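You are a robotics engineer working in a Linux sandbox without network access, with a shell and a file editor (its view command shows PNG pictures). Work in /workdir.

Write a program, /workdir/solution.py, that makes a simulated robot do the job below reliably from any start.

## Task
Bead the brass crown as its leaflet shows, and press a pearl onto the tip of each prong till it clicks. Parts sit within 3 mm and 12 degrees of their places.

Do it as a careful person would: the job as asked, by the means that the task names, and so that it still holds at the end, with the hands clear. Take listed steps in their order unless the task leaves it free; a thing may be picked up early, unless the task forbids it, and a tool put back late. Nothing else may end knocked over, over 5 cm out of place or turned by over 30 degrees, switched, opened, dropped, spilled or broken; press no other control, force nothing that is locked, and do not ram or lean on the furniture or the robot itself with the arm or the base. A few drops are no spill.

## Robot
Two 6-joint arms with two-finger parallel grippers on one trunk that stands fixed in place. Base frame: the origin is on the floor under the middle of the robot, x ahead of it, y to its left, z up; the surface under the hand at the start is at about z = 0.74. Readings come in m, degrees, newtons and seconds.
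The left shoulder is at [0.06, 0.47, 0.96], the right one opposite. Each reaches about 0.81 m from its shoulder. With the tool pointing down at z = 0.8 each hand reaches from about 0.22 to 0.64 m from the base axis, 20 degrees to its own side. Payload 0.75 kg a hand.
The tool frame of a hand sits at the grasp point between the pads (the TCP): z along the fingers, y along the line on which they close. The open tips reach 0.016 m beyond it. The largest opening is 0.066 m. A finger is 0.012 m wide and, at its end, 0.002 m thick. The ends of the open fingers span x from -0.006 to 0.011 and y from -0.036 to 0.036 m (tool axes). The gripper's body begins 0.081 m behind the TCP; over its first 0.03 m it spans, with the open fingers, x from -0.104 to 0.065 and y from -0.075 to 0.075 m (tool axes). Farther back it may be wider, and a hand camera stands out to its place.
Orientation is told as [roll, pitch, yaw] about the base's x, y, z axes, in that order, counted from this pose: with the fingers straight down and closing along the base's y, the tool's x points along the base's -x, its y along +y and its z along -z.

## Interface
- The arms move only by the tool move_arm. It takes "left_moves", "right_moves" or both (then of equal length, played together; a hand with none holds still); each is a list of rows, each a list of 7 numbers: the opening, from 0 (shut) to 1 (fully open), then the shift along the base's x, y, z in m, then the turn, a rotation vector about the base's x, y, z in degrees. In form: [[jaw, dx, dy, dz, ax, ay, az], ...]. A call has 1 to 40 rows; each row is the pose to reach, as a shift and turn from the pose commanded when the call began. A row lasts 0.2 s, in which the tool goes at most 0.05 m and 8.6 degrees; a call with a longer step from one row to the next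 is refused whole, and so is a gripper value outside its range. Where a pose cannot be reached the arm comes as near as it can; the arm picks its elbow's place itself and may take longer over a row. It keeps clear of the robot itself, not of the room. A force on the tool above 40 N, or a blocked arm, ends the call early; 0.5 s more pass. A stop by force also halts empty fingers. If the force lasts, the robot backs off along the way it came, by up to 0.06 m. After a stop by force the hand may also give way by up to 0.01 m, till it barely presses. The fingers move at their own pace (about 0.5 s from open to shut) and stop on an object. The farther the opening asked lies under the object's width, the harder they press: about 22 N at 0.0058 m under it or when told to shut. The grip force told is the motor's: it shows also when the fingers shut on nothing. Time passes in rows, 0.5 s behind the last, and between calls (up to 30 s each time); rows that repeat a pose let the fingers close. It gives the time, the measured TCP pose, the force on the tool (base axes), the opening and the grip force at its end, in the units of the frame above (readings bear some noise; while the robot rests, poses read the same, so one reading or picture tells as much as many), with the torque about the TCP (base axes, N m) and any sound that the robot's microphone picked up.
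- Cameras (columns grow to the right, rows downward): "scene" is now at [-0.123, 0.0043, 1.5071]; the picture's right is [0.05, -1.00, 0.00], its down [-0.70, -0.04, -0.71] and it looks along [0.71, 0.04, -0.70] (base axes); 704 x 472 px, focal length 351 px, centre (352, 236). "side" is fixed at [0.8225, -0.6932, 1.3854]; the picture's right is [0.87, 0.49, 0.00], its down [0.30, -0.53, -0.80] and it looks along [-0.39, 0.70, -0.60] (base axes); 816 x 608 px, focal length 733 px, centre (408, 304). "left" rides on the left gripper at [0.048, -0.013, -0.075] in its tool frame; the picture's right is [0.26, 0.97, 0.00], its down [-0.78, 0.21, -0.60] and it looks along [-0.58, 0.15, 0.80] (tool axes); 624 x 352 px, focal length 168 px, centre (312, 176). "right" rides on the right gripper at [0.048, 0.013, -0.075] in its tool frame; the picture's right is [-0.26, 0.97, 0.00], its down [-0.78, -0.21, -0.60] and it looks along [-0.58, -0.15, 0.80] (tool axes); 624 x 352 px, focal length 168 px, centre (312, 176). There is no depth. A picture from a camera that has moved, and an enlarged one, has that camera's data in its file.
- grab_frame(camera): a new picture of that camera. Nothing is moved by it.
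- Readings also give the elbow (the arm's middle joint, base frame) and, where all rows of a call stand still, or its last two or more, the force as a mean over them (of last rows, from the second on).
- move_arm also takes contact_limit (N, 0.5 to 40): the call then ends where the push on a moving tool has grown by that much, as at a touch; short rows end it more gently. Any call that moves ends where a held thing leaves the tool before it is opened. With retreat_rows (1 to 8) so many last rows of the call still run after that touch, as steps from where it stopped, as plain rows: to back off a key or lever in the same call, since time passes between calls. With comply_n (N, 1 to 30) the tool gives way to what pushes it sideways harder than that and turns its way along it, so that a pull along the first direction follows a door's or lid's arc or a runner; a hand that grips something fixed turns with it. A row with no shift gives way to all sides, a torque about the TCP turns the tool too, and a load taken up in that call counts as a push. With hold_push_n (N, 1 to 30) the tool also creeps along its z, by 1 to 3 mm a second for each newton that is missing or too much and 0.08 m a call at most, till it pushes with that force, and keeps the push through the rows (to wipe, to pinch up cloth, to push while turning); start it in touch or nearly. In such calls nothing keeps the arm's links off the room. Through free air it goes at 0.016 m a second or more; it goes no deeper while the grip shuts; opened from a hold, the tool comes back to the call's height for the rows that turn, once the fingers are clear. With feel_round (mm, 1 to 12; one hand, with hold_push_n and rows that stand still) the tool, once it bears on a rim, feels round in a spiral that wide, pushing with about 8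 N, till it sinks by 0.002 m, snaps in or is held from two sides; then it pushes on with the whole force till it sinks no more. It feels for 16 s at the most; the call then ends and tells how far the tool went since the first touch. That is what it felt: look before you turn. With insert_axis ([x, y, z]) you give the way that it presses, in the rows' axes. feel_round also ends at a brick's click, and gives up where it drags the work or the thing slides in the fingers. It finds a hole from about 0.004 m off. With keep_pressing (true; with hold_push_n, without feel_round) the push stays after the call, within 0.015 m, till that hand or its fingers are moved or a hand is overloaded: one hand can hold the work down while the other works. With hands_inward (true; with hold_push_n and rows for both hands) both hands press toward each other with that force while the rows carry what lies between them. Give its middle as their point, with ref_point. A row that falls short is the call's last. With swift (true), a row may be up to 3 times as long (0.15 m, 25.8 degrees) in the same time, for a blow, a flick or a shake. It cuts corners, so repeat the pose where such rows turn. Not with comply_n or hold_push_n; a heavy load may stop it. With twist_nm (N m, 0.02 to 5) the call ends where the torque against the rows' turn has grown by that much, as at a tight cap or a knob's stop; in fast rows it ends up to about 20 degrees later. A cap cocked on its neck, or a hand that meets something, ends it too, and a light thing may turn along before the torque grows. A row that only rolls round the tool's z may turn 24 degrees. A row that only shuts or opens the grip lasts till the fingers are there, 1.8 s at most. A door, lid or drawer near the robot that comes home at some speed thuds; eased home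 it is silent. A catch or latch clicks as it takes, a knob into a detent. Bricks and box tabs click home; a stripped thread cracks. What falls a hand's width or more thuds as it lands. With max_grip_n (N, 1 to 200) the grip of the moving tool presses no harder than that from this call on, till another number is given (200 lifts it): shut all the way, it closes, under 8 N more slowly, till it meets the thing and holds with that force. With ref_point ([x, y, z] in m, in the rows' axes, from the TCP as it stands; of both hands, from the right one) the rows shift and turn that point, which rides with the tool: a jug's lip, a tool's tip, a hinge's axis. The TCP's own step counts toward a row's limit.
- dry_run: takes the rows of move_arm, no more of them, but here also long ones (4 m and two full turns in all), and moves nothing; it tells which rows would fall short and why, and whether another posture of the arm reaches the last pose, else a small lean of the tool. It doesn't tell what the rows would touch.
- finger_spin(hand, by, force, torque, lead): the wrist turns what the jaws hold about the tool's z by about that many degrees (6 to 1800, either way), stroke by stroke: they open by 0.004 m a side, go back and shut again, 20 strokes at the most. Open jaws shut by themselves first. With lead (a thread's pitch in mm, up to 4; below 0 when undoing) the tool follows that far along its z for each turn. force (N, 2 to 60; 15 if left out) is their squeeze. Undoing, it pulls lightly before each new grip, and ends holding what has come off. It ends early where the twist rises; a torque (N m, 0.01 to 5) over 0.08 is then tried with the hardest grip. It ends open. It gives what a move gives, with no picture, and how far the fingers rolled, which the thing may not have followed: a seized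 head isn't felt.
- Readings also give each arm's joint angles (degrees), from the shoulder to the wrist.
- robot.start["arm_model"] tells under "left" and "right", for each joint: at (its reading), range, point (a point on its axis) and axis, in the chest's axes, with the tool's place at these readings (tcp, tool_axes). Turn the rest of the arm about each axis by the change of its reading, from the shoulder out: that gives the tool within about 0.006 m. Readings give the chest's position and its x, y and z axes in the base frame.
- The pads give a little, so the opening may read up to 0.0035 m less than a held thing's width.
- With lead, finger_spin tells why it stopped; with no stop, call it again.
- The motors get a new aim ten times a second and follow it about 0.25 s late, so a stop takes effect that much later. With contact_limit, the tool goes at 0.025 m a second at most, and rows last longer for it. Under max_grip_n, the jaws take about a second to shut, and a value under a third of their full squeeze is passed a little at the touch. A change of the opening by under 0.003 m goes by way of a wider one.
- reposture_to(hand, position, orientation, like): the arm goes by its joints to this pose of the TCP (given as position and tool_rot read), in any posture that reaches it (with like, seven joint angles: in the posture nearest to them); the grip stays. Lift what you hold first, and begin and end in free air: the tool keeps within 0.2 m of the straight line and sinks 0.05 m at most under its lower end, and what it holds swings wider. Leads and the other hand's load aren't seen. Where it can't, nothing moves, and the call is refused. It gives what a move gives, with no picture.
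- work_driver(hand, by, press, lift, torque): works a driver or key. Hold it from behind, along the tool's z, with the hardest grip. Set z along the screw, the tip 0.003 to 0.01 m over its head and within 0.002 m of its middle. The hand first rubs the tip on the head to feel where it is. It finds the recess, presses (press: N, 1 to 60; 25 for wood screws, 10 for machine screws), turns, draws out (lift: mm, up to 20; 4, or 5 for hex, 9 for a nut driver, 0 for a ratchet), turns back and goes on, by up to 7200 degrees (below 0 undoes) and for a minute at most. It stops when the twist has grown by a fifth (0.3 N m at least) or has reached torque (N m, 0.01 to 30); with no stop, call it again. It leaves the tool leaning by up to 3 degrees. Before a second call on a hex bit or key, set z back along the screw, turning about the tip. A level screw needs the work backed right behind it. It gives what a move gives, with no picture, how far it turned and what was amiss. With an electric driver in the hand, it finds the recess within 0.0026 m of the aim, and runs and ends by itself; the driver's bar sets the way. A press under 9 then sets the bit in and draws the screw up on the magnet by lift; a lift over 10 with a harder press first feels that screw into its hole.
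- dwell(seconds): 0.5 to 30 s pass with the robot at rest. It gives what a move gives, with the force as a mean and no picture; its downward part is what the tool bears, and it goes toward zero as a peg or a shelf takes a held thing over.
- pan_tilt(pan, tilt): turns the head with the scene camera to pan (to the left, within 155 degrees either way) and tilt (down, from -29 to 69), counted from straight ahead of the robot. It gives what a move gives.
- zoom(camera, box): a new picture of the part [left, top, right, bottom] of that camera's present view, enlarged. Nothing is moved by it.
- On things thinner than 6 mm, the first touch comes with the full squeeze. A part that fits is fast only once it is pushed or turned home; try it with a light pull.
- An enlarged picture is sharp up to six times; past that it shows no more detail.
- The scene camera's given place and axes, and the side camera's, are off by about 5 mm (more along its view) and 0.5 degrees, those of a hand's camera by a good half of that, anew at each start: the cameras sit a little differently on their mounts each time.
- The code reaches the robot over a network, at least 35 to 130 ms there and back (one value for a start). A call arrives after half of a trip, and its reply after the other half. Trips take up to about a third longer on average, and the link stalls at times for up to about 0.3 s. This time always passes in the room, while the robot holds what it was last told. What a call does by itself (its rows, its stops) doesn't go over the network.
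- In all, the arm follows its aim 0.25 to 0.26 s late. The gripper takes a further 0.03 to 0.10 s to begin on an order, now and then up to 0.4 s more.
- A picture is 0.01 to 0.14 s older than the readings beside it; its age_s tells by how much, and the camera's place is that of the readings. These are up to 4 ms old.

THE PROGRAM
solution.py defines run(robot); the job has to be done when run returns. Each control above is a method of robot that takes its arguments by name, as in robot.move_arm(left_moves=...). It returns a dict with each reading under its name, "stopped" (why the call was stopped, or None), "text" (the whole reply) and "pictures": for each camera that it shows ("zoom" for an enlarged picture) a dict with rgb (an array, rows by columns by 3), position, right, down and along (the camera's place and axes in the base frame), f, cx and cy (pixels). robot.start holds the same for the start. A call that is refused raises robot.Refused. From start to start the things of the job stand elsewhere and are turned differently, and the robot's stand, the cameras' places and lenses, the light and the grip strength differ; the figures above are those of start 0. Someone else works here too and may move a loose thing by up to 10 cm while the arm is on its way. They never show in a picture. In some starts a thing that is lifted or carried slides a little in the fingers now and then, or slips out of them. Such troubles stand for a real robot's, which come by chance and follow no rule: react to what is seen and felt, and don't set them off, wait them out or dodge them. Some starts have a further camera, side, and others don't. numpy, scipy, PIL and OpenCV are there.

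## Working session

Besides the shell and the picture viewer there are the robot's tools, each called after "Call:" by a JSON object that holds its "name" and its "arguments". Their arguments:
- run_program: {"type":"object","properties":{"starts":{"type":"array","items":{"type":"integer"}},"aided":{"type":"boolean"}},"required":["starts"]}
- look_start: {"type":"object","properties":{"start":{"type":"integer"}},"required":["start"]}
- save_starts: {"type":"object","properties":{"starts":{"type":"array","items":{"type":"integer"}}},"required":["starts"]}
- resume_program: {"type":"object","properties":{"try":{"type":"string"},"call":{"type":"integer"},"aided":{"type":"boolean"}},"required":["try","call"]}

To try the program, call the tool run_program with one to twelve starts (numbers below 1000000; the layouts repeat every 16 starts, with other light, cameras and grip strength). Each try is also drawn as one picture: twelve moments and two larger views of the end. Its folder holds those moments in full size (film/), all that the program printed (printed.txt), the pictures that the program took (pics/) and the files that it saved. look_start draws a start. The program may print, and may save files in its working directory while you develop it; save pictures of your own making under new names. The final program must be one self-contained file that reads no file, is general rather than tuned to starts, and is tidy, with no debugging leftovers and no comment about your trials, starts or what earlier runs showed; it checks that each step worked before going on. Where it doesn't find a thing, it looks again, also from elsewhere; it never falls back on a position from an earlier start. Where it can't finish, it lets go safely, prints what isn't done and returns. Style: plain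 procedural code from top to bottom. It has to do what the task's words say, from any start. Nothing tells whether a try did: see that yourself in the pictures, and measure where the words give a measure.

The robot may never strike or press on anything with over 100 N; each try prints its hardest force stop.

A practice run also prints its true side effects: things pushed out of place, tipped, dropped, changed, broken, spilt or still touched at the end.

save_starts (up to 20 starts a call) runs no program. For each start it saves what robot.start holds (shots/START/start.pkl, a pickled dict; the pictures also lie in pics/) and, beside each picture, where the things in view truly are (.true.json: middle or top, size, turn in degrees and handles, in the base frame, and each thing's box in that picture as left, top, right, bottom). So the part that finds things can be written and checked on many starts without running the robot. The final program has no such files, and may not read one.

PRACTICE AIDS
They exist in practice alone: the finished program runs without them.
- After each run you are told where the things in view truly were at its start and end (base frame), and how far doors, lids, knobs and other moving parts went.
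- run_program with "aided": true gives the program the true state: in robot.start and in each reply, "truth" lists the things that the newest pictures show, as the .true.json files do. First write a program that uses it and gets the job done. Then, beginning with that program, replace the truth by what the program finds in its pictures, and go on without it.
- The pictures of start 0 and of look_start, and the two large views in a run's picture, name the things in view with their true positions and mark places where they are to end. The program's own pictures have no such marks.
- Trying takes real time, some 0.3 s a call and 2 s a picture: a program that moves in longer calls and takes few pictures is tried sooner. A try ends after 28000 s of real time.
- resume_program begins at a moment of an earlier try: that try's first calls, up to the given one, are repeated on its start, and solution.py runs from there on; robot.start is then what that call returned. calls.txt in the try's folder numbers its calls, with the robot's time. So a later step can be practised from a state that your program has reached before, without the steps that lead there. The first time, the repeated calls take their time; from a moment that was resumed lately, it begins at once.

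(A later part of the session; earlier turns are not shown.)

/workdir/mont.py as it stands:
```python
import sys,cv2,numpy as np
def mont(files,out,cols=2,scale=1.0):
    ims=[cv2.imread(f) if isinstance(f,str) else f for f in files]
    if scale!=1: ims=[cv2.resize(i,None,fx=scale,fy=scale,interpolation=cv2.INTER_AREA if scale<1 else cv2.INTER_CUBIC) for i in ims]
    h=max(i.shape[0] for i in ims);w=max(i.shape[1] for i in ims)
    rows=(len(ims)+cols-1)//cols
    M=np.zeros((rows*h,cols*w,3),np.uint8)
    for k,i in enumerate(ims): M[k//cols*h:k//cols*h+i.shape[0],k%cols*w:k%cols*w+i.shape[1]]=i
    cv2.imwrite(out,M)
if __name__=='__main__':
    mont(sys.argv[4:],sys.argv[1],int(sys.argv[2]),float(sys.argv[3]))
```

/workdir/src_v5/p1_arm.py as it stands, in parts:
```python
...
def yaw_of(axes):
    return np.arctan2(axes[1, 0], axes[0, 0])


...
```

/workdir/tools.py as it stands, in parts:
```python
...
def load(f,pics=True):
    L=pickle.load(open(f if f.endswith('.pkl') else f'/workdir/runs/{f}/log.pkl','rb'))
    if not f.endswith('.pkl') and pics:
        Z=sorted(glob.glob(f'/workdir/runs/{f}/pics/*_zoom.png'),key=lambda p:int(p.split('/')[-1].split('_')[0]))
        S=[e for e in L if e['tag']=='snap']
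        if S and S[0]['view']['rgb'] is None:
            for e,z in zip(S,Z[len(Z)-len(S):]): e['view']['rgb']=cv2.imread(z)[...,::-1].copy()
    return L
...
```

```bash
cd /workdir && for f in expM.py expN.py expO.py expQ.py expR.py; do echo "## $f"; cat $f | cut -c1-190; done; grep -l -i "pinch\|neighbour\|rim" exp*.py
```

```text
## expM.py
def run(robot):
    cell = fresh(robot) if START is None else restore(robot, START)
    part = min((p for p in cell["parts"] if p["kind"] == "red"), key=lambda p: -p["foot"][2])
    pins = [middle + axes @ pin - part["foot"] for name, (axes, middle) in cell["trays"].items() for pin in TRAY_PINS[name]]
    pin = min(pins, key=np.linalg.norm) * [1, 1, 0]
    arm = cell["arms"]["left"]
    b = bearing(arm, part["foot"])
    heading = b + (np.degrees(np.arctan2(pin[1], pin[0])) - b) % 180 - 90 if HEADING is None else b + HEADING
    for tilt in range(4, 40, 2):
        offset = 0.0097 * UP + leaning(heading, tilt) @ np.array([GX, 0, GZ])
        grip = dict(arm=arm, heading=heading, tilt=tilt, foot=part["foot"], jaw=0.5, offset=offset, joints=posture(arm, part["foot"] + offset, leaning(heading, tilt)))
        if all(posture(arm, part["foot"] + [0.012, -0.006, 0], spin(np.radians(a) * np.cross(unit(pin), UP)) @ leaning(heading + t, tilt)) is not None for a in (0, 20) for t in (-25, 25)): b
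    say("pin", pin, part["kind"], part["foot"], grip["tilt"], grip["heading"])
    decoy = min((p for p in cell["parts"] if p["kind"] in ("purple", "orange")), key=lambda p: np.linalg.norm(p["foot"] - part["foot"]))
    foot = reach_for(cell, part, grip)
    set_jaw(cell, arm, 0, rows=4)
    toe, axes = hand_pose(arm, arm["now"])
    st = dict(held=axes.T @ (foot + 0.0097 * UP - toe) * [1, 0, 1], twist=0, roll=0, decoy=decoy["foot"] + foot - part["foot"], d0=None)
    def at(twist, roll):
        r = spin(np.radians(roll) * np.cross(unit(pin), UP)); p = foot - 0.005 * unit(pin)
        t, a = p + r @ (toe - p), r @ axes
        r = turn(2, np.radians(twist)); p = foot + pin
        return posture(arm, p + r @ (t - p), r @ a)
    def report(tag):
        r = cell["reply"]
        T, A = hand_pose(arm, arm["now"])
        view = snap(cell, arm["name"], T + A @ st["held"], 0.05)
        (_, f), share = fit_part(view, "red", (np.eye(3), T + A @ st["held"] - 0.0097 * UP), (4, 1.5, 0.6, 0.25), sizes=(0,))
        st["held"] = A.T @ (f + 0.0097 * UP - T)
        d = locate(view, decoy["kind"], st["decoy"], 0.015)
        if d is not None: st["decoy"] = d = onto_level(view, project(view, d + 0.008 * UP), 0.754) - 0.008 * UP
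        if st["d0"] is None: st["d0"] = st["decoy"]
        t = min([t for t in robot.truth if t["name"].startswith("red")], key=lambda t: np.linalg.norm(np.array(t["centre"]) - toe))
        low = min((T + A @ [0, s * (arm["gap"] / 2 + 0.0015), 0])[2] for s in (1, -1)) - foot[2]
        say(tag, "tilt", t["tilt"], t["centre"], "yaw %d" % t["yaw"], "held", st["held"], "%.2f" % share, "gap %.1f low %.1f" % (1000 * arm["gap"], 1000 * low), "Fz %.1f" % r["left_force"][2
    report("grip")
    for s in SCRIPT:
        if s[0] == "go":   # press, list of (twist, roll)
            path = [at(st["twist"], st["roll"])]
            for tw, ro in s[2]:
                n = int(max(abs(tw - st["twist"]), abs(ro - st["roll"])) / 5) + 2
                path += [at(*x) for x in np.linspace((st["twist"], st["roll"]), (tw, ro), n)[1:]]
                st.update(twist=tw, roll=ro)
            play(cell, arm, [q + lead(arm, q, np.sign(q - p) * (np.abs(q - p) > 0.02)) + pushing(arm, q, -s[1] * UP) for p, q in zip(path, path[1:])])
        elif s[0] == "dwell":
            for _ in range(int(np.ceil(s[1] / 30))): take_readings(cell, robot.dwell(seconds=min(30, s[1])))
        elif s[0] == "lift":
            glide(cell, arm, s[1] * UP, 0.003)
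        report("%s %s %s" % (s[0], st["twist"], st["roll"]))
        if arm["gap"] < 0.01: return
    snap(cell, "left", toe_of(arm), 0.09)
## expN.py
def run(robot):
    cell = fresh(robot) if START is None else restore(robot, START)
    part = min((p for p in cell["parts"] if p["kind"] == "red"), key=lambda p: -p["foot"][2])
    pins = [middle + axes @ pin - part["foot"] for name, (axes, middle) in cell["trays"].items() for pin in TRAY_PINS[name]]
    pin = min(pins, key=np.linalg.norm) * [1, 1, 0]
    arm = cell["arms"]["left"]
    b = bearing(arm, part["foot"])
    heading = b + (np.degrees(np.arctan2(pin[1], pin[0])) - b) % 180 - 90
    for tilt in range(4, 40, 2):
        offset = 0.0097 * UP + leaning(heading, tilt) @ np.array([GX, 0, GZ])
        grip = dict(arm=arm, heading=heading, tilt=tilt, foot=part["foot"], jaw=0.5, offset=offset, joints=posture(arm, part["foot"] + offset, leaning(heading, tilt)))
        if all(posture(arm, part["foot"] + [0.012, -0.006, 0], spin(np.radians(a) * np.cross(unit(pin), UP)) @ leaning(heading + t, tilt)) is not None for a in (0, 20) for t in (-25, 25)): b
    say("pin", pin, part["kind"], part["foot"], grip["tilt"], grip["heading"])
    foot = reach_for(cell, part, grip)
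    def red(): 
        t = min([t for t in robot.truth if t["name"].startswith("red")], key=lambda t: np.linalg.norm(np.array(t["centre"]) - part["foot"]))
        return "tilt %d %s yaw %d" % (t["tilt"], t["centre"], t["yaw"])
    def drive(path, press):
        play(cell, arm, [q + lead(arm, q, np.sign(q - p) * (np.abs(q - p) > 0.02)) + pushing(arm, q, -press * UP) for p, q in zip(path, path[1:])])
    turned = 0
    for twist, roll, press in SCRIPT:
        set_jaw(cell, arm, 0, rows=4)
        toe, axes = hand_pose(arm, arm["now"])
        way = turn(2, np.radians(turned)) @ pin
        def at(tw, ro):
            r = spin(np.radians(ro) * np.cross(unit(way), UP)); p = foot - 0.005 * unit(way)
            t, a = p + r @ (toe - p), r @ axes
            r = turn(2, np.radians(tw)); p = foot + way
            return posture(arm, p + r @ (t - p), r @ a)
        g0 = arm["gap"]
        drive([at(0, 0)] * 2 + [at(*x) for x in np.linspace((0, 0), (twist - turned, roll), int(abs(twist - turned) / 4) + 3)], press)
        view = snap(cell, "left", toe_of(arm) + 0.006 * UP, 0.025)
        s = "%s %s gap %.1f %.1f | %s" % (twist, roll, 1000 * g0, 1000 * arm["gap"], red())
        set_jaw(cell, arm, 0.45, rows=3)
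        turned = twist
        ax = leaning(heading + turned, tilt); offset = 0.0097 * UP + ax @ np.array([GX, 0, GZ])
        move(cell, arm, [posture(arm, foot + offset + 0.002 * UP, ax)])
        view = snap(cell, "left", foot + 0.0097 * UP, 0.025); hide_hand(view, arm)
        f = locate(view, "red", foot, 0.008)
        say(s, "| open", red(), None if f is None else f - foot)
        if f is None: return
        foot = f
        settle(cell, arm, foot + offset, hand_directions(arm), (0.001, 0.0007, 0.001), tries=4)
## expO.py
def run(robot):
    cell = fresh(robot) if START is None else restore(robot, START)
    part = min((p for p in cell["parts"] if p["kind"] == "red"), key=lambda p: -p["foot"][2])
    taxes, middle = cell["trays"]["left"]
    pin = min([middle + taxes @ pin - part["foot"] for pin in TRAY_PINS["left"]], key=np.linalg.norm) * [1, 1, 0]
    arm = cell["arms"]["left"]
    heading = np.degrees(np.arctan2(taxes[1, 0], taxes[0, 0])) + DH
    tilt = 16
    offset = 0.0097 * UP + leaning(heading, tilt) @ np.array([0.006, 0, 0.007])
    grip = dict(arm=arm, heading=heading, tilt=tilt, foot=part["foot"], jaw=0.5, offset=offset, joints=posture(arm, part["foot"] + offset, leaning(heading, tilt)))
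    say("pin", pin, part["foot"], heading, (part["foot"] - middle) @ taxes)
    foot = reach_for(cell, part, grip)
    def report(tag):
        snap(cell, "left", foot + 0.005 * UP, 0.05)
        t = min([t for t in robot.truth if t["name"].startswith("red")], key=lambda t: np.linalg.norm(np.array(t["centre"]) - part["foot"]))
        say(tag, "tilt %d %s yaw %d" % (t["tilt"], t["centre"], t["yaw"]), "gap", arm["gap"], toe_of(arm) - foot)
    across = turn(2, np.radians(heading))[:, 1]
    far = 0.0094; other = pin @ across - 0.0465
    roll = spin(np.radians(ROLL) * turn(2, np.radians(heading))[:, 0])
    toe = foot + offset + across * (far + other) / 2; toe[2] = foot[2] + HEIGHT
    q = posture(arm, toe, roll @ leaning(heading, tilt))
    glide(cell, arm, 0.025 * UP, 0.006)
    move(cell, arm, [shifted(arm, q, 0.025 * UP)], 0.95)
    glide(cell, arm, toe + 0.002 * UP - toe_of(arm), 0.005)
    settle(cell, arm, toe, hand_directions(arm), (0.001, 0.001, 0.001), tries=3)
    report("open")
    set_jaw(cell, arm, 0, rows=4); report("squeeze")
    take_readings(cell, robot.dwell(seconds=20)); report("dwell")
    for k in range(2):
        set_jaw(cell, arm, 0.85, rows=3); report("open")
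        set_jaw(cell, arm, 0, rows=4); report("squeeze")
    set_jaw(cell, arm, 0.9, rows=3); glide(cell, arm, 0.025 * UP, 0.006); report("end")
## expQ.py
def run(robot):
    cell = fresh(robot) if START is None else restore(robot, START)
    part = min((p for p in cell["parts"] if p["kind"] == "red"), key=lambda p: -p["foot"][2])
    arm = cell["arms"]["left"]
    def red():
        t = min([t for t in robot.truth if t["name"].startswith("red")], key=lambda t: np.linalg.norm(np.array(t["centre"]) - part["foot"]))
        return "t%d %s y%d" % (t["tilt"], (1000 * np.array(t["centre"]) - [500, 100, 750]).round().astype(int), t["yaw"])
    for heading, repeats, force in SCRIPT:
        for tilt in range(4, 50, 2):
            offset = 0.0097 * UP + leaning(heading, tilt) @ np.array([GX, 0, GZ])
            if posture(arm, part["foot"] + offset + [0.012, -0.006, 0.03], leaning(heading, tilt)) is not None and posture(arm, part["foot"] + offset + [0.012, -0.006, 0], leaning(heading, t
        grip = dict(arm=arm, heading=heading, tilt=tilt, foot=part["foot"], jaw=0.5, offset=offset, joints=posture(arm, part["foot"] + offset, leaning(heading, tilt)))
        foot = reach_for(cell, part, grip)
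        if foot is None: return
        robot.move_arm(left_moves=[[0.5, 0, 0, 0, 0, 0, 0]], max_grip_n=force)
        for k in range(repeats):
            set_jaw(cell, arm, 0, rows=4 if force > 100 else 8)
            z = toe_of(arm)[2]; out = []
            glide(cell, arm, 0.007 * UP, 0.003)
            for wait in (0, 2, 3, 5, 10, 20, 30, 30, 30, 30):
                if wait: take_readings(cell, robot.dwell(seconds=wait))
                t = min([t for t in robot.truth if t["name"].startswith("red")], key=lambda t: np.linalg.norm(np.array(t["centre"]) - part["foot"]))
                slip = 1000 * (toe_of(arm)[2] - z) - 1000 * (t["centre"][2] - 0.756)
                out.append("%.1f/%.0f" % (1000 * (toe_of(arm)[2] - z), slip))
                if slip > 4 or toe_of(arm)[2] - z > 0.02: break
            gap = arm["gap"]
            if wait and slip < 4: snap(cell, "left", toe_of(arm), 0.06); say("HELD", heading, tilt, *out, red()); return
            set_jaw(cell, arm, 0.45, rows=3)
            view = snap(cell, "left", foot + 0.0097 * UP, 0.025); hide_hand(view, arm)
            f = locate(view, "red", foot, 0.012)
            say(heading, tilt, force, "gap %.1f" % (1000 * gap), *out, red())
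            if f is None: return
            part["foot"] = part["foot"] + (f - foot) * [1, 1, 0]; foot = f
            if k < repeats - 1: settle(cell, arm, foot + offset, hand_directions(arm), (0.001, 0.0007, 0.001), tries=4)
        glide(cell, arm, 0.025 * UP, 0.006)
## expR.py
def run(robot):
    cell = fresh(robot) if START is None else restore(robot, START)
    part = min((p for p in cell["parts"] if p["kind"] == "red"), key=lambda p: -p["foot"][2])
    taxes, middle = cell["trays"]["left"]
    pin = min([middle + taxes @ pin - part["foot"] for pin in TRAY_PINS["left"]], key=np.linalg.norm) * [1, 1, 0]
    arm = cell["arms"]["left"]
    def truth(): return min([t for t in robot.truth if t["name"].startswith("red")], key=lambda t: np.linalg.norm(np.array(t["centre"]) - part["foot"]))
    def red():
        t = truth(); return "t%d %s y%d" % (t["tilt"], (1000 * np.array(t["centre"]) - [500, 100, 750]).round().astype(int), t["yaw"])
    b = bearing(arm, part["foot"]); a = np.degrees(np.arctan2(pin[1], pin[0]))
    say("pin", pin, "dir %d bearing %d" % (a, b))
    for mode in MODES:
        heading = b + np.clip((a + mode - b) % 180 - 90, -62, 62)
        for tilt in range(4, 50, 2):
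            offset = 0.0097 * UP + leaning(heading, tilt) @ np.array([GX, 0, GZ])
            if all(posture(arm, part["foot"] + offset + [0.012, -0.006, z], leaning(heading, tilt)) is not None for z in (0, 0.035)): break
        grip = dict(arm=arm, heading=heading, tilt=tilt, foot=part["foot"], jaw=0.5, offset=offset, joints=posture(arm, part["foot"] + offset, leaning(heading, tilt)))
        foot = reach_for(cell, part, grip)
        if foot is None: return
        set_jaw(cell, arm, 0, rows=4)
        toe, axes = hand_pose(arm, arm["now"]); held = first = axes.T @ (foot - toe) * [1, 0, 1]
        say("mode", mode, "heading %d tilt %d" % (heading, tilt), "gap", arm["gap"], cell["reply"]["left_grip_force"], red())
        glide(cell, arm, 0.006 * UP, 0.003)
        t = 0; out = []; rise = last = None; slipped = False
        for wait in [2, 3, 5, 10] + [20] * 17:
            z = toe_of(arm)[2]
            take_readings(cell, robot.dwell(seconds=wait)); t += wait
            F = cell["reply"]["left_mean force"][2]
            T, A = hand_pose(arm, arm["now"])
            view = snap(cell, "left", T + A @ held + 0.01 * UP, 0.04)
            (_, f), share = fit_part(view, "red", (np.eye(3), T + A @ held), (3, 1, 0.3), sizes=(0,))
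            held = A.T @ (f - T); last, rise = rise, T[2] - z
            if wait < 20 and t != 20: rise = None
            say("  %d" % t, "h %.1f" % (1000 * (T[2] - toe[2])), "F %.1f" % F, "slip", held - first, "%.2f" % share, red())
            if np.linalg.norm(held - first) > 0.005 or not holding(arm, "red"): slipped = True; break
            if t > 40 and rise > 0.6 * last + 0.0008: say("JUMP"); break
        snap(cell, "left", T + A @ held + 0.01 * UP, 0.09)
        if not slipped: return
        lower_to_rest(cell, arm, "red")
        let_go(cell, arm, 0.45)
        take_stock(cell)
        part = min((p for p in cell["parts"] if p["kind"] == "red"), key=lambda p: np.linalg.norm(p["foot"] - part["foot"]))
```

```bash
cd /workdir && for f in $(grep -l " squeeze" runs/*/say.txt); do echo $f; grep -E "pin |open|squeeze|dwell|end" $f | cut -c1-130; done; grep -h "" runs/056_start10/say.txt | grep -c survey; python3 - <<'E'
from tools import *
for r in ('056_start10','056_start58','056_start69','056_start37','056_start5'):
    L=load(r,False)
    print(r,[(np.round(1000*e['trays']['left'][1][:2]).tolist(),round(float(np.degrees(yaw_of(e['trays']['left'][0]))),1)) for e in L if e['tag']=='survey'])
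E
```

```text
runs/040_start0/say.txt
   0 pin [-1.6 -4.5 -0.0] [577.5 159.8 746.0] -9.7017 [1.4 -18.0 6.0]
  14 open tilt 2 [0.588, 0.169, 0.756] yaw 49 gap 0.0623 [-7.4 -34.5 5.6]
  16 squeeze tilt 1 [0.588, 0.172, 0.756] yaw 49 gap 0.0000 [-8.9 -35.2 3.2]
  18 dwell tilt 1 [0.588, 0.172, 0.756] yaw 49 gap 0.0000 [-8.2 -34.7 4.9]
  20 open tilt 2 [0.588, 0.172, 0.756] yaw 49 gap 0.0565 [-7.6 -33.6 5.1]
  22 squeeze tilt 2 [0.588, 0.172, 0.756] yaw 49 gap 0.0000 [-8.3 -32.9 2.9]
  24 open tilt 2 [0.589, 0.17, 0.756] yaw 49 gap 0.0559 [-6.6 -31.3 5.2]
  26 squeeze tilt 2 [0.589, 0.17, 0.756] yaw 50 gap 0.0000 [-7.7 -31.1 3.3]
  29 end tilt 2 [0.591, 0.171, 0.756] yaw 51 gap 0.0594 [-9.1 -31.9 26.6]
runs/041_start0/say.txt
   0 pin [-1.6 -4.5 -0.0] [577.5 159.8 746.0] -1.7017 [1.4 -18.0 6.0]
  12 open tilt 5 [0.579, 0.165, 0.756] yaw 47 gap 0.0630 [-4.2 -20.0 2.4]
  14 squeeze tilt 25 [0.578, 0.146, 0.756] yaw 48 gap 0.0194 [-1.6 -18.3 5.5]
  16 dwell tilt 17 [0.578, 0.146, 0.757] yaw 43 gap 0.0184 [-2.1 -18.6 5.6]
  18 open tilt 17 [0.578, 0.146, 0.756] yaw 42 gap 0.0565 [-2.9 -18.2 3.6]
  20 squeeze tilt 14 [0.579, 0.146, 0.756] yaw 44 gap 0.0186 [-2.5 -18.3 3.7]
  22 open tilt 15 [0.58, 0.146, 0.757] yaw 43 gap 0.0566 [-3.3 -17.9 1.9]
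  24 squeeze tilt 15 [0.58, 0.146, 0.756] yaw 39 gap 0.0183 [-2.8 -17.7 1.8]
  27 end tilt 13 [0.58, 0.146, 0.756] yaw 40 gap 0.0595 [-3.5 -17.5 23.5]
2
056_start10 [([572.0, 286.0], 0.0), ([596.0, 313.0], -20.4)]
056_start58 [([568.0, 295.0], 0.0), ([568.0, 298.0], -5.9)]
056_start69 [([576.0, 200.0], 4.5), ([569.0, 193.0], 6.9), ([561.0, 180.0], 6.5)]
056_start37 [([580.0, 193.0], 4.1), ([589.0, 210.0], 17.2), ([580.0, 188.0], 6.2)]
056_start5 [([579.0, 209.0], 4.8), ([571.0, 201.0], 4.8)]
```

```bash
cd /workdir && python3 build.py dev && cat src/dev.py
```

```text
import pickle as _pk, time as _tm, traceback as _tb
_LOG = []
def note(tag, **kw): _LOG.append(dict(tag=tag, **kw))
_N = [0]
def say(*a):
    def f(x):
        if isinstance(x, np.ndarray): return '[' + ' '.join('%.1f' % (1000 * v) for v in x) + ']'
        if isinstance(x, (float, np.floating)): return '%.4f' % x
        return str(x)
    s = '%4d ' % _N[0] + ' '.join(map(f, a)); note('say', text=s)
    with open('say.txt', 'a') as h: h.write(s + '\n')
    if a[0] in ('SETBACK', 'NOT SEEN', 'NO CLICK', 'NO SIGHT', 'REFUSED'): print(s)
class _W:
    def __init__(s, r): s._r = r; s.start = r.start; s.Refused = r.Refused; s.n = 0; s.truth = r.start.get('truth')
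    def __getattr__(s, k):
        f = getattr(s._r, k)
        def g(**kw):
            t = _tm.time(); r = f(**kw); s.n += 1; _N[0] = s.n
            if r.get('truth') is not None: s.truth = r['truth']
            d = {a: b for a, b in r.items() if a != 'pictures'}
            d['pictures'] = {a: {x: y for x, y in b.items() if x != 'rgb'} for a, b in (r.get('pictures') or {}).items()}
            _LOG.append(dict(tag='call', n=s.n, name=k, kw=kw, r=d, wall=_tm.time() - t))
            return r
        return g
_run = run
def run(robot):
    np.set_printoptions(suppress=True, precision=4, linewidth=200)
    t = _tm.time()
    try: _run(_W(robot))
    except Exception: print(_tb.format_exc())
    finally: _pk.dump(_LOG, open('log.pkl', 'wb')); print('wall %.0f cpu %.0f' % (_tm.time() - t, _tm.process_time()))
```

Call:
{"name": "run_program", "arguments": {"starts": [82,86,87,88,91,93,94,95]}}

```text
start 82: the program ran to its end; ended at 1240 s after 607 calls; force stops 0; side effects: none; picture: runs/057_start82/film.png
truly, at the start (base frame, m): blue crown bead middle [0.539, 0.266, 0.753], turned -148.0 degrees; green crown bead middle [0.519, 0.163, 0.747], turned -169.0 degrees; red crown bead middle [0.594, 0.435, 0.749], turned 157.0 degrees; green crown bead middle [0.623, 0.223, 0.754], turned -151.0 degrees; red crown bead middle [0.696, 0.369, 0.749], turned 105.0 degrees; yellow crown bead middle [0.538, 0.328, 0.751], turned -159.0 degrees; red crown bead middle [0.643, 0.429, 0.749], turned 33.0 degrees; green crown bead middle [0.438, 0.118, 0.747], turned 63.0 degrees; blue crown bead middle [0.386, 0.256, 0.747], turned -18.0 degrees; pearl middle [0.423, -0.166, 0.747], turned 80.0 degrees; pearl middle [0.514, -0.069, 0.747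], turned -124.0 degrees; pearl middle [0.401, 0.01, 0.747], turned -123.0 degrees; pearl middle [0.365, -0.106, 0.747], turned -79.0 degrees; pearl middle [0.403, -0.28, 0.747], turned -26.0 degrees; pearl middle [0.545, -0.141, 0.753], turned -112.0 degrees; pearl middle [0.543, -0.23, 0.753], turned 58.0 degrees
truly, at the end (base frame, m): blue crown bead middle [0.557, 0.127, 0.789], turned -165.0 degrees; green crown bead middle [0.524, 0.115, 0.789], turned 142.0 degrees; red crown bead middle [0.5, 0.088, 0.791], turned 119.0 degrees; green crown bead middle [0.521, -0.009, 0.789], turned 154.0 degrees; red crown bead middle [0.499, 0.019, 0.791], turned 53.0 degrees; yellow crown bead middle [0.491, 0.053, 0.821], turned 155.0 degrees; red crown bead middle [0.492, 0.054, 0.806], turned -7.0 degrees; green crown bead middle [0.491, 0.054, 0.789], turned 73.0 degrees; blue crown bead middle [0.553, -0.022, 0.789], turned -59.0 degrees; pearl middle [0.499, 0.019, 0.809], turned 65.0 degrees; pearl middle [0.5, 0.088, 0.809], turned -133.0 degrees; pearl middle [0.557, 0.127, 0.805], turned -102.0 degrees; pearl middle [0.524, 0.114, 0.805], turned -54.0 degrees; pearl middle [0.491, 0.054, 0.835], turned -3.0 degrees; pearl middle [0.521, -0.009, 0.805], turned -129.0 degrees; pearl middle [0.553, -0.023, 0.805], turned 53.0 degrees
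 260 SETBACK 1 33.1353 loosening
 421 SETBACK 2 -0.6361 
 430 SETBACK 3 1.6056 
 482 SETBACK 4 2.7966 
The crown is beaded and every pearl is pressed home.
wall 2540 cpu 184

start 86: the program ran to its end; ended at 945 s after 501 calls; force stops 0; side effects: none; picture: runs/057_start86/film.png
truly, at the start (base frame, m): blue crown bead middle [0.632, 0.227, 0.753], turned -58.0 degrees; green crown bead middle [0.388, 0.1, 0.747], turned 159.0 degrees; red crown bead middle [0.533, 0.227, 0.755], turned -101.0 degrees; green crown bead middle [0.461, 0.121, 0.747], turned 29.0 degrees; red crown bead middle [0.65, 0.097, 0.755], turned 40.0 degrees; yellow crown bead middle [0.414, 0.186, 0.745], turned -31.0 degrees; red crown bead middle [0.533, 0.123, 0.755], turned -166.0 degrees; green crown bead middle [0.401, -0.076, 0.747], turned 176.0 degrees; blue crown bead middle [0.54, 0.365, 0.747], turned 151.0 degrees; pearl middle [0.682, -0.265, 0.747], turned -44.0 degrees; pearl middle [0.429, -0.442, 0.747], turned -37.0 degrees; pearl middle [0.628, -0.314, 0.753], turned -64.0 degrees; pearl middle [0.507, -0.243, 0.753], turned 87.0 degrees; pearl middle [0.406, -0.005, 0.747], turned 63.0 degrees; pearl middle [0.4, -0.336, 0.747], turned 162.0 degrees; pearl middle [0.438, -0.367, 0.747], turned 159.0 degrees
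truly, at the end (base frame, m): blue crown bead middle [0.549, -0.125, 0.789], turned -90.0 degrees; green crown bead middle [0.524, 0.013, 0.789], turned 164.0 degrees; red crown bead middle [0.5, -0.012, 0.791], turned -109.0 degrees; green crown bead middle [0.489, -0.046, 0.789], turned 24.0 degrees; red crown bead middle [0.49, -0.046, 0.806], turned 19.0 degrees; yellow crown bead middle [0.49, -0.046, 0.821], turned -37.0 degrees; red crown bead middle [0.496, -0.081, 0.791], turned 146.0 degrees; green crown bead middle [0.518, -0.109, 0.789], turned 168.0 degrees; blue crown bead middle [0.558, 0.025, 0.789], turned 120.0 degrees; pearl middle [0.55, -0.125, 0.805], turned -13.0 degrees; pearl middle [0.49, -0.047, 0.835], turned 2.0 degrees; pearl middle [0.524, 0.013, 0.805], turned -5.0 degrees; pearl middle [0.5, -0.013, 0.809], turned 136.0 degrees; pearl middle [0.558, 0.025, 0.805], turned 75.0 degrees; pearl middle [0.518, -0.11, 0.805], turned -171.0 degrees; pearl middle [0.496, -0.081, 0.809], turned -171.0 degrees
 258 SETBACK 1 0.7606 
The crown is beaded and every pearl is pressed home.
wall 2099 cpu 162

start 87: the program ran to its end; ended at 989 s after 541 calls; force stops 0; side effects: none; picture: runs/057_start87/film.png
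truly, at the start (base frame, m): blue crown bead middle [0.526, 0.347, 0.747], turned 178.0 degrees; green crown bead middle [0.632, 0.069, 0.747], turned 128.0 degrees; red crown bead middle [0.625, 0.12, 0.755], turned -40.0 degrees; green crown bead middle [0.36, 0.122, 0.747], turned 147.0 degrees; red crown bead middle [0.531, 0.071, 0.749], turned -161.0 degrees; yellow crown bead middle [0.431, 0.192, 0.745], turned -35.0 degrees; red crown bead middle [0.631, 0.18, 0.755], turned -45.0 degrees; green crown bead middle [0.446, 0.118, 0.747], turned -44.0 degrees; blue crown bead middle [0.678, 0.285, 0.747], turned -77.0 degrees; pearl middle [0.616, -0.363, 0.753], turned 69.0 degrees; pearl middle [0.419, 0.059, 0.747], turned 61.0 degrees; pearl middle [0.508, -0.279, 0.753], turned -116.0 degrees; pearl middle [0.421, -0.028, 0.747], turned -127.0 degrees; pearl middle [0.409, -0.246, 0.747], turned 49.0 degrees; pearl middle [0.529, -0.448, 0.747], turned -97.0 degrees; pearl middle [0.445, -0.104, 0.747], turned 64.0 degrees
truly, at the end (base frame, m): blue crown bead middle [0.56, 0.025, 0.789], turned 144.0 degrees; green crown bead middle [0.522, -0.11, 0.789], turned 120.0 degrees; red crown bead middle [0.502, -0.014, 0.791], turned -75.0 degrees; green crown bead middle [0.492, -0.048, 0.789], turned 149.0 degrees; red crown bead middle [0.492, -0.048, 0.806], turned -126.0 degrees; yellow crown bead middle [0.492, -0.048, 0.821], turned -54.0 degrees; red crown bead middle [0.5, -0.083, 0.791], turned -99.0 degrees; green crown bead middle [0.526, 0.012, 0.789], turned -79.0 degrees; blue crown bead middle [0.554, -0.125, 0.789], turned -122.0 degrees; pearl middle [0.5, -0.083, 0.809], turned 101.0 degrees; pearl middle [0.56, 0.025, 0.805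], turned 72.0 degrees; pearl middle [0.502, -0.014, 0.809], turned -63.0 degrees; pearl middle [0.526, 0.012, 0.805], turned -117.0 degrees; pearl middle [0.522, -0.111, 0.805], turned 57.0 degrees; pearl middle [0.493, -0.048, 0.835], turned -61.0 degrees; pearl middle [0.554, -0.125, 0.805], turned 71.0 degrees
  64 SETBACK 1 -0.4880 
 225 SETBACK 2 33.8145 
The crown is beaded and every pearl is pressed home.
wall 2110 cpu 169

start 88: the program ran to its end; ended at 972 s after 522 calls; force stops 0; side effects: none; picture: runs/057_start88/film.png
truly, at the start (base frame, m): blue crown bead middle [0.664, 0.264, 0.747], turned 135.0 degrees; green crown bead middle [0.362, 0.22, 0.747], turned 166.0 degrees; red crown bead middle [0.521, 0.297, 0.755], turned 75.0 degrees; green crown bead middle [0.439, 0.162, 0.747], turned -133.0 degrees; red crown bead middle [0.633, 0.119, 0.749], turned 39.0 degrees; yellow crown bead middle [0.467, 0.267, 0.745], turned -75.0 degrees; red crown bead middle [0.562, 0.229, 0.755], turned 61.0 degrees; green crown bead middle [0.617, 0.379, 0.747], turned -129.0 degrees; blue crown bead middle [0.572, 0.384, 0.747], turned 163.0 degrees; pearl middle [0.477, -0.12, 0.747], turned -17.0 degrees; pearl middle [0.437, 0.027, 0.747], turned -40.0 degrees; pearl middle [0.61, -0.189, 0.753], turned -177.0 degrees; pearl middle [0.434, -0.102, 0.747], turned -56.0 degrees; pearl middle [0.386, -0.029, 0.747], turned 170.0 degrees; pearl middle [0.498, -0.342, 0.753], turned -62.0 degrees; pearl middle [0.616, -0.131, 0.747], turned -144.0 degrees
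truly, at the end (base frame, m): blue crown bead middle [0.558, -0.075, 0.789], turned 81.0 degrees; green crown bead middle [0.522, 0.061, 0.789], turned 169.0 degrees; red crown bead middle [0.501, -0.036, 0.791], turned -12.0 degrees; green crown bead middle [0.524, -0.062, 0.789], turned -158.0 degrees; red crown bead middle [0.492, -0.002, 0.806], turned -9.0 degrees; yellow crown bead middle [0.492, -0.002, 0.821], turned -89.0 degrees; red crown bead middle [0.499, 0.033, 0.791], turned 30.0 degrees; green crown bead middle [0.492, -0.001, 0.789], turned -166.0 degrees; blue crown bead middle [0.554, 0.075, 0.789], turned 140.0 degrees; pearl middle [0.492, -0.001, 0.835], turned -9.0 degrees; pearl middle [0.557, -0.075, 0.805], turned -43.0 degrees; pearl middle [0.522, 0.061, 0.805], turned -164.0 degrees; pearl middle [0.501, -0.036, 0.809], turned -56.0 degrees; pearl middle [0.524, -0.062, 0.805], turned 157.0 degrees; pearl middle [0.5, 0.033, 0.809], turned -91.0 degrees; pearl middle [0.555, 0.075, 0.805], turned -118.0 degrees
The crown is beaded and every pearl is pressed home.
wall 2091 cpu 162

start 91: the program ran to its end; ended at 969 s after 498 calls; force stops 0; side effects: none; picture: runs/057_start91/film.png
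truly, at the start (base frame, m): blue crown bead middle [0.505, 0.251, 0.753], turned 165.0 degrees; green crown bead middle [0.543, 0.143, 0.753], turned 104.0 degrees; red crown bead middle [0.642, 0.323, 0.749], turned -122.0 degrees; green crown bead middle [0.709, 0.22, 0.747], turned 26.0 degrees; red crown bead middle [0.507, 0.178, 0.755], turned -85.0 degrees; yellow crown bead middle [0.53, 0.08, 0.745], turned 28.0 degrees; red crown bead middle [0.452, 0.113, 0.749], turned -41.0 degrees; green crown bead middle [0.579, 0.164, 0.753], turned 126.0 degrees; blue crown bead middle [0.558, 0.355, 0.747], turned -89.0 degrees; pearl middle [0.456, 0.073, 0.747], turned 4.0 degrees; pearl middle [0.582, -0.207, 0.753], turned -47.0 degrees; pearl middle [0.364, -0.285, 0.747], turned 86.0 degrees; pearl middle [0.518, -0.332, 0.753], turned -119.0 degrees; pearl middle [0.663, -0.268, 0.747], turned 67.0 degrees; pearl middle [0.401, -0.097, 0.747], turned -70.0 degrees; pearl middle [0.406, -0.25, 0.747], turned -83.0 degrees
truly, at the end (base frame, m): blue crown bead middle [0.559, -0.127, 0.789], turned 103.0 degrees; green crown bead middle [0.523, 0.009, 0.789], turned 96.0 degrees; red crown bead middle [0.5, -0.019, 0.791], turned -155.0 degrees; green crown bead middle [0.494, -0.054, 0.789], turned 4.0 degrees; red crown bead middle [0.493, -0.054, 0.806], turned -129.0 degrees; yellow crown bead middle [0.493, -0.054, 0.821], turned 57.0 degrees; red crown bead middle [0.502, -0.088, 0.791], turned -62.0 degrees; green crown bead middle [0.526, -0.114, 0.789], turned 89.0 degrees; blue crown bead middle [0.555, 0.023, 0.789], turned -124.0 degrees; pearl middle [0.555, 0.023, 0.805], turned 8.0 degrees; pearl middle [0.501, -0.019, 0.809], turned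 -79.0 degrees; pearl middle [0.502, -0.088, 0.809], turned 97.0 degrees; pearl middle [0.493, -0.054, 0.835], turned -89.0 degrees; pearl middle [0.523, 0.009, 0.805], turned 125.0 degrees; pearl middle [0.559, -0.127, 0.805], turned -68.0 degrees; pearl middle [0.526, -0.114, 0.805], turned -75.0 degrees
  20 SETBACK 1 -1.4204 
The crown is beaded and every pearl is pressed home.
wall 2072 cpu 183

start 93: the program ran to its end; ended at 1016 s after 516 calls; force stops 0; side effects: none; picture: runs/057_start93/film.png
truly, at the start (base frame, m): blue crown bead middle [0.613, 0.332, 0.747], turned 60.0 degrees; green crown bead middle [0.655, 0.369, 0.747], turned -18.0 degrees; red crown bead middle [0.423, 0.092, 0.749], turned 166.0 degrees; green crown bead middle [0.575, 0.337, 0.747], turned 130.0 degrees; red crown bead middle [0.517, 0.159, 0.755], turned 157.0 degrees; yellow crown bead middle [0.462, 0.158, 0.745], turned -13.0 degrees; red crown bead middle [0.551, 0.073, 0.749], turned 29.0 degrees; green crown bead middle [0.619, 0.116, 0.753], turned 63.0 degrees; blue crown bead middle [0.412, -0.171, 0.747], turned -79.0 degrees; pearl middle [0.385, -0.311, 0.747], turned 1.0 degrees; pearl middle [0.527, -0.317, 0.753], turned 124.0 degrees; pearl middle [0.327, -0.226, 0.747], turned -135.0 degrees; pearl middle [0.529, -0.242, 0.753], turned 164.0 degrees; pearl middle [0.412, -0.216, 0.747], turned -128.0 degrees; pearl middle [0.58, -0.463, 0.747], turned -10.0 degrees; pearl middle [0.548, -0.183, 0.753], turned 16.0 degrees
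truly, at the end (base frame, m): blue crown bead middle [0.559, 0.029, 0.789], turned 16.0 degrees; green crown bead middle [0.491, -0.042, 0.789], turned -54.0 degrees; red crown bead middle [0.501, -0.009, 0.791], turned 162.0 degrees; green crown bead middle [0.526, 0.017, 0.789], turned 98.0 degrees; red crown bead middle [0.498, -0.078, 0.791], turned 96.0 degrees; yellow crown bead middle [0.491, -0.042, 0.821], turned -24.0 degrees; red crown bead middle [0.491, -0.042, 0.806], turned 62.0 degrees; green crown bead middle [0.519, -0.106, 0.789], turned 75.0 degrees; blue crown bead middle [0.551, -0.121, 0.789], turned -91.0 degrees; pearl middle [0.497, -0.078, 0.809], turned 19.0 degrees; pearl middle [0.559, 0.029, 0.805], turned -171.0 degrees; pearl middle [0.519, -0.106, 0.805], turned -139.0 degrees; pearl middle [0.526, 0.017, 0.805], turned -142.0 degrees; pearl middle [0.551, -0.121, 0.805], turned -111.0 degrees; pearl middle [0.491, -0.043, 0.835], turned 30.0 degrees; pearl middle [0.501, -0.009, 0.809], turned 1.0 degrees
The crown is beaded and every pearl is pressed home.
wall 2032 cpu 166

start 94: the program ran to its end; ended at 836 s after 458 calls; force stops 0; side effects: none; picture: runs/057_start94/film.png
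truly, at the start (base frame, m): blue crown bead middle [0.643, 0.429, 0.747], turned 168.0 degrees; green crown bead middle [0.373, 0.272, 0.747], turned 150.0 degrees; red crown bead middle [0.375, -0.03, 0.749], turned -38.0 degrees; green crown bead middle [0.411, 0.049, 0.747], turned -167.0 degrees; red crown bead middle [0.518, 0.333, 0.755], turned -31.0 degrees; yellow crown bead middle [0.421, 0.319, 0.745], turned -103.0 degrees; red crown bead middle [0.583, 0.444, 0.749], turned 64.0 degrees; green crown bead middle [0.464, 0.188, 0.747], turned -6.0 degrees; blue crown bead middle [0.469, 0.445, 0.747], turned 3.0 degrees; pearl middle [0.379, -0.214, 0.747], turned 104.0 degrees; pearl middle [0.385, -0.154, 0.747], turned 168.0 degrees; pearl middle [0.42, -0.135, 0.747], turned -86.0 degrees; pearl middle [0.593, -0.224, 0.753], turned 161.0 degrees; pearl middle [0.468, -0.113, 0.747], turned 8.0 degrees; pearl middle [0.421, -0.207, 0.747], turned 30.0 degrees; pearl middle [0.6, -0.125, 0.753], turned -52.0 degrees
truly, at the end (base frame, m): blue crown bead middle [0.557, -0.024, 0.789], turned 115.0 degrees; green crown bead middle [0.495, 0.053, 0.789], turned 152.0 degrees; red crown bead middle [0.503, 0.019, 0.791], turned -63.0 degrees; green crown bead middle [0.524, -0.009, 0.789], turned 179.0 degrees; red crown bead middle [0.495, 0.053, 0.806], turned -80.0 degrees; yellow crown bead middle [0.495, 0.053, 0.821], turned -127.0 degrees; red crown bead middle [0.505, 0.087, 0.791], turned 28.0 degrees; green crown bead middle [0.529, 0.114, 0.789], turned -8.0 degrees; blue crown bead middle [0.562, 0.125, 0.789], turned -43.0 degrees; pearl middle [0.502, 0.018, 0.809], turned 117.0 degrees; pearl middle [0.557, -0.024, 0.805], turned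 173.0 degrees; pearl middle [0.562, 0.126, 0.805], turned -61.0 degrees; pearl middle [0.495, 0.053, 0.835], turned -173.0 degrees; pearl middle [0.528, 0.113, 0.805], turned 29.0 degrees; pearl middle [0.525, -0.01, 0.805], turned 34.0 degrees; pearl middle [0.505, 0.087, 0.809], turned -74.0 degrees
The crown is beaded and every pearl is pressed home.
wall 1788 cpu 143

start 95: the program ran to its end; ended at 1135 s after 548 calls; force stops 0; side effects: none; picture: runs/057_start95/film.png
truly, at the start (base frame, m): blue crown bead middle [0.627, 0.201, 0.753], turned 136.0 degrees; green crown bead middle [0.634, 0.332, 0.753], turned -152.0 degrees; red crown bead middle [0.392, 0.193, 0.749], turned -83.0 degrees; green crown bead middle [0.645, 0.249, 0.753], turned -6.0 degrees; red crown bead middle [0.446, 0.353, 0.749], turned 90.0 degrees; yellow crown bead middle [0.432, 0.189, 0.745], turned -155.0 degrees; red crown bead middle [0.436, 0.252, 0.749], turned 82.0 degrees; green crown bead middle [0.65, 0.378, 0.747], turned -120.0 degrees; blue crown bead middle [0.474, 0.424, 0.747], turned -93.0 degrees; pearl middle [0.462, -0.068, 0.747], turned 49.0 degrees; pearl middle [0.532, -0.074, 0.747], turned 58.0 degrees; pearl middle [0.39, -0.134, 0.747], turned 98.0 degrees; pearl middle [0.508, -0.191, 0.753], turned -21.0 degrees; pearl middle [0.57, -0.114, 0.753], turned 165.0 degrees; pearl middle [0.4, -0.283, 0.747], turned -171.0 degrees; pearl middle [0.461, -0.339, 0.747], turned -87.0 degrees
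truly, at the end (base frame, m): blue crown bead middle [0.554, -0.023, 0.789], turned 99.0 degrees; green crown bead middle [0.522, -0.009, 0.789], turned 149.0 degrees; red crown bead middle [0.5, 0.018, 0.791], turned -103.0 degrees; green crown bead middle [0.491, 0.053, 0.789], turned -64.0 degrees; red crown bead middle [0.501, 0.088, 0.791], turned 68.0 degrees; yellow crown bead middle [0.491, 0.053, 0.821], turned -162.0 degrees; red crown bead middle [0.492, 0.053, 0.806], turned 66.0 degrees; green crown bead middle [0.524, 0.114, 0.789], turned -77.0 degrees; blue crown bead middle [0.557, 0.127, 0.789], turned -126.0 degrees; pearl middle [0.555, -0.023, 0.805], turned 53.0 degrees; pearl middle [0.501, 0.088, 0.809], turned 24.0 degrees; pearl middle [0.522, -0.009, 0.805], turned 99.0 degrees; pearl middle [0.524, 0.114, 0.805], turned 43.0 degrees; pearl middle [0.557, 0.127, 0.805], turned 155.0 degrees; pearl middle [0.5, 0.019, 0.809], turned -151.0 degrees; pearl middle [0.492, 0.053, 0.835], turned -55.0 degrees
 228 SETBACK 1 31.7392 loosening
The crown is beaded and every pearl is pressed home.
wall 2373 cpu 167
```

```bash
cd /workdir; for s in 82 86 87 91 95; do echo == $s; grep -B6 -A2 SETBACK runs/057_start$s/say.txt | grep -v survey | cut -c1-125; done; grep -c search runs/057*/say.txt
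```

```text
== 82
 248 hang 30 h 12.0 F -0.3 slip [-0.2 0.0 -0.1] lean -2 gap 0.0149
 250 hang 30 h 12.2 F -0.1 slip [-0.2 0.1 -0.1] lean -2 gap 0.0149
 253 shifted -2 (array([-0.0051,  0.0002,  0.0023]), np.int64(-2))
 254 lowered -0.0072
 255 lowered -0.0038
 256 lowered -0.0002
 260 SETBACK 1 33.1353 loosening
 267 search left [630.0 120.0 740.0]
--
 407 see pearl [-1.1 -1.2 -0.6]
 411 before grip [-3.4 -1.9 -2.3]
 412 see pearl [-2.0 -0.6 -1.1]
 416 before grip [-4.9 1.0 -3.9]
 417 see pearl [-3.4 -0.3 -2.6]
 421 before grip [-3.0 1.5 -2.5]
 421 SETBACK 2 -0.6361 
 426 PLAN right pearl [370.1 -98.6 740.0] 4 tilt 38 room 0.0270 0.0107 
 428 see pearl [-2.4 3.5 -32.0]
 430 SETBACK 3 1.6056 
 435 PLAN left pearl [406.7 17.8 740.0] 0 tilt 38 room 0.0270 0.0080 
--
 468 over [-0.4 0.5 11.4] held [-0.8 -0.1 1.0]
 473 over [0.2 -0.3 2.5] held [-0.8 -0.1 1.0]
 473 aligned [0.2 -0.3 2.5]
 475 lowered [0.7 0.0 -4.4] held [-0.7 -0.0 1.0]
 476 pressed None 0 snap [-4.8, 6.2, 5.6]
 479 PLAN right pearl [427.8 -159.0 740.0] 4 tilt 38 room 0.0270 0.0107 
 482 SETBACK 4 2.7966 
 487 PLAN right pearl [427.9 -159.1 740.0] 4 tilt 38 room 0.0270 0.0107 
== 86
 241 over [0.9 -0.3 5.4] held [-1.2 -0.1 1.0]
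 245 over [-1.1 0.3 1.7] held [-1.3 -0.1 0.9]
 246 aligned [-1.0 -0.3 1.9]
 248 lowered [-1.6 -0.3 -6.5] held [-1.1 -0.2 1.0]
 256 PLAN left yellow [419.7 184.9 740.0] 3 tilt 38 room 0.0270 0.0233 
 258 SETBACK 1 0.7606 
 263 PLAN left yellow [347.0 180.2 740.0] 3 tilt 38 room 0.0270 0.0234 
== 87
  51 gap 0.0149
  54 over [-0.2 1.6 9.3] held [-0.9 -0.1 -0.2]
  57 over [-0.2 -0.1 2.6] held [-0.9 0.0 -0.2]
  57 aligned [-0.2 -0.1 2.6]
  59 lowered [-0.2 0.1 -6.4] held [-1.1 -0.1 -0.3]
  62 PLAN left green [447.6 122.0 740.0] 1 tilt 38 room 0.0260 0.0079 
  64 SETBACK 1 -0.4880 
  69 PLAN left green [380.2 191.0 740.0] 1 tilt 38 room 0.0270 0.0079 
--
 211 see green [0.1 1.1 -2.3]
 215 before grip [-2.2 1.1 -4.0]
 216 see green [-2.5 0.7 -2.5]
 220 before grip [-0.8 -0.0 -2.4]
 221 see green [0.1 0.8 -2.9]
 225 before grip [-1.9 0.8 -3.9]
 225 SETBACK 2 33.8145 
 230 PLAN left green [633.8 73.7 740.0] [450.0 105.0 740.0] tilt 46 room -0.0026 0.0129 
== 91
   2 fingers left 64 123 [4.6 -0.2 -6.4]
   5 fingers right 112 123 [-2.6 -2.7 6.2]
  18 PLAN left blue [564.4 355.1 740.0] 0 tilt 38 room 0.0270 0.0058 
  20 SETBACK 1 -1.4204 
  25 PLAN left blue [646.8 356.7 740.0] 0 tilt 38 room 0.0045 0.0058 
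== 95
 215 hang 15 h 11.6 F -0.5 slip [-0.0 -0.0 -0.0] lean 2 gap 0.0155
 217 hang 30 h 12.2 F -0.3 slip [-0.0 0.0 -0.0] lean 2 gap 0.0155
 219 hang 30 h 12.4 F -0.1 slip [-0.0 0.0 -0.0] lean 2 gap 0.0155
 222 shifted 2 (array([-0.0084, -0.    ,  0.0019]), np.int64(2))
 223 lowered -0.0086
 224 lowered -0.0004
 228 SETBACK 1 31.7392 loosening
 233 PLAN left green [615.2 333.0 746.0] [415.0 105.0 740.0] tilt 22 room 0.0034 0.0283 
runs/057_start82/say.txt:2
runs/057_start86/say.txt:0
runs/057_start87/say.txt:0
runs/057_start88/say.txt:0
runs/057_start91/say.txt:0
runs/057_start93/say.txt:0
runs/057_start94/say.txt:0
runs/057_start95/say.txt:0
```

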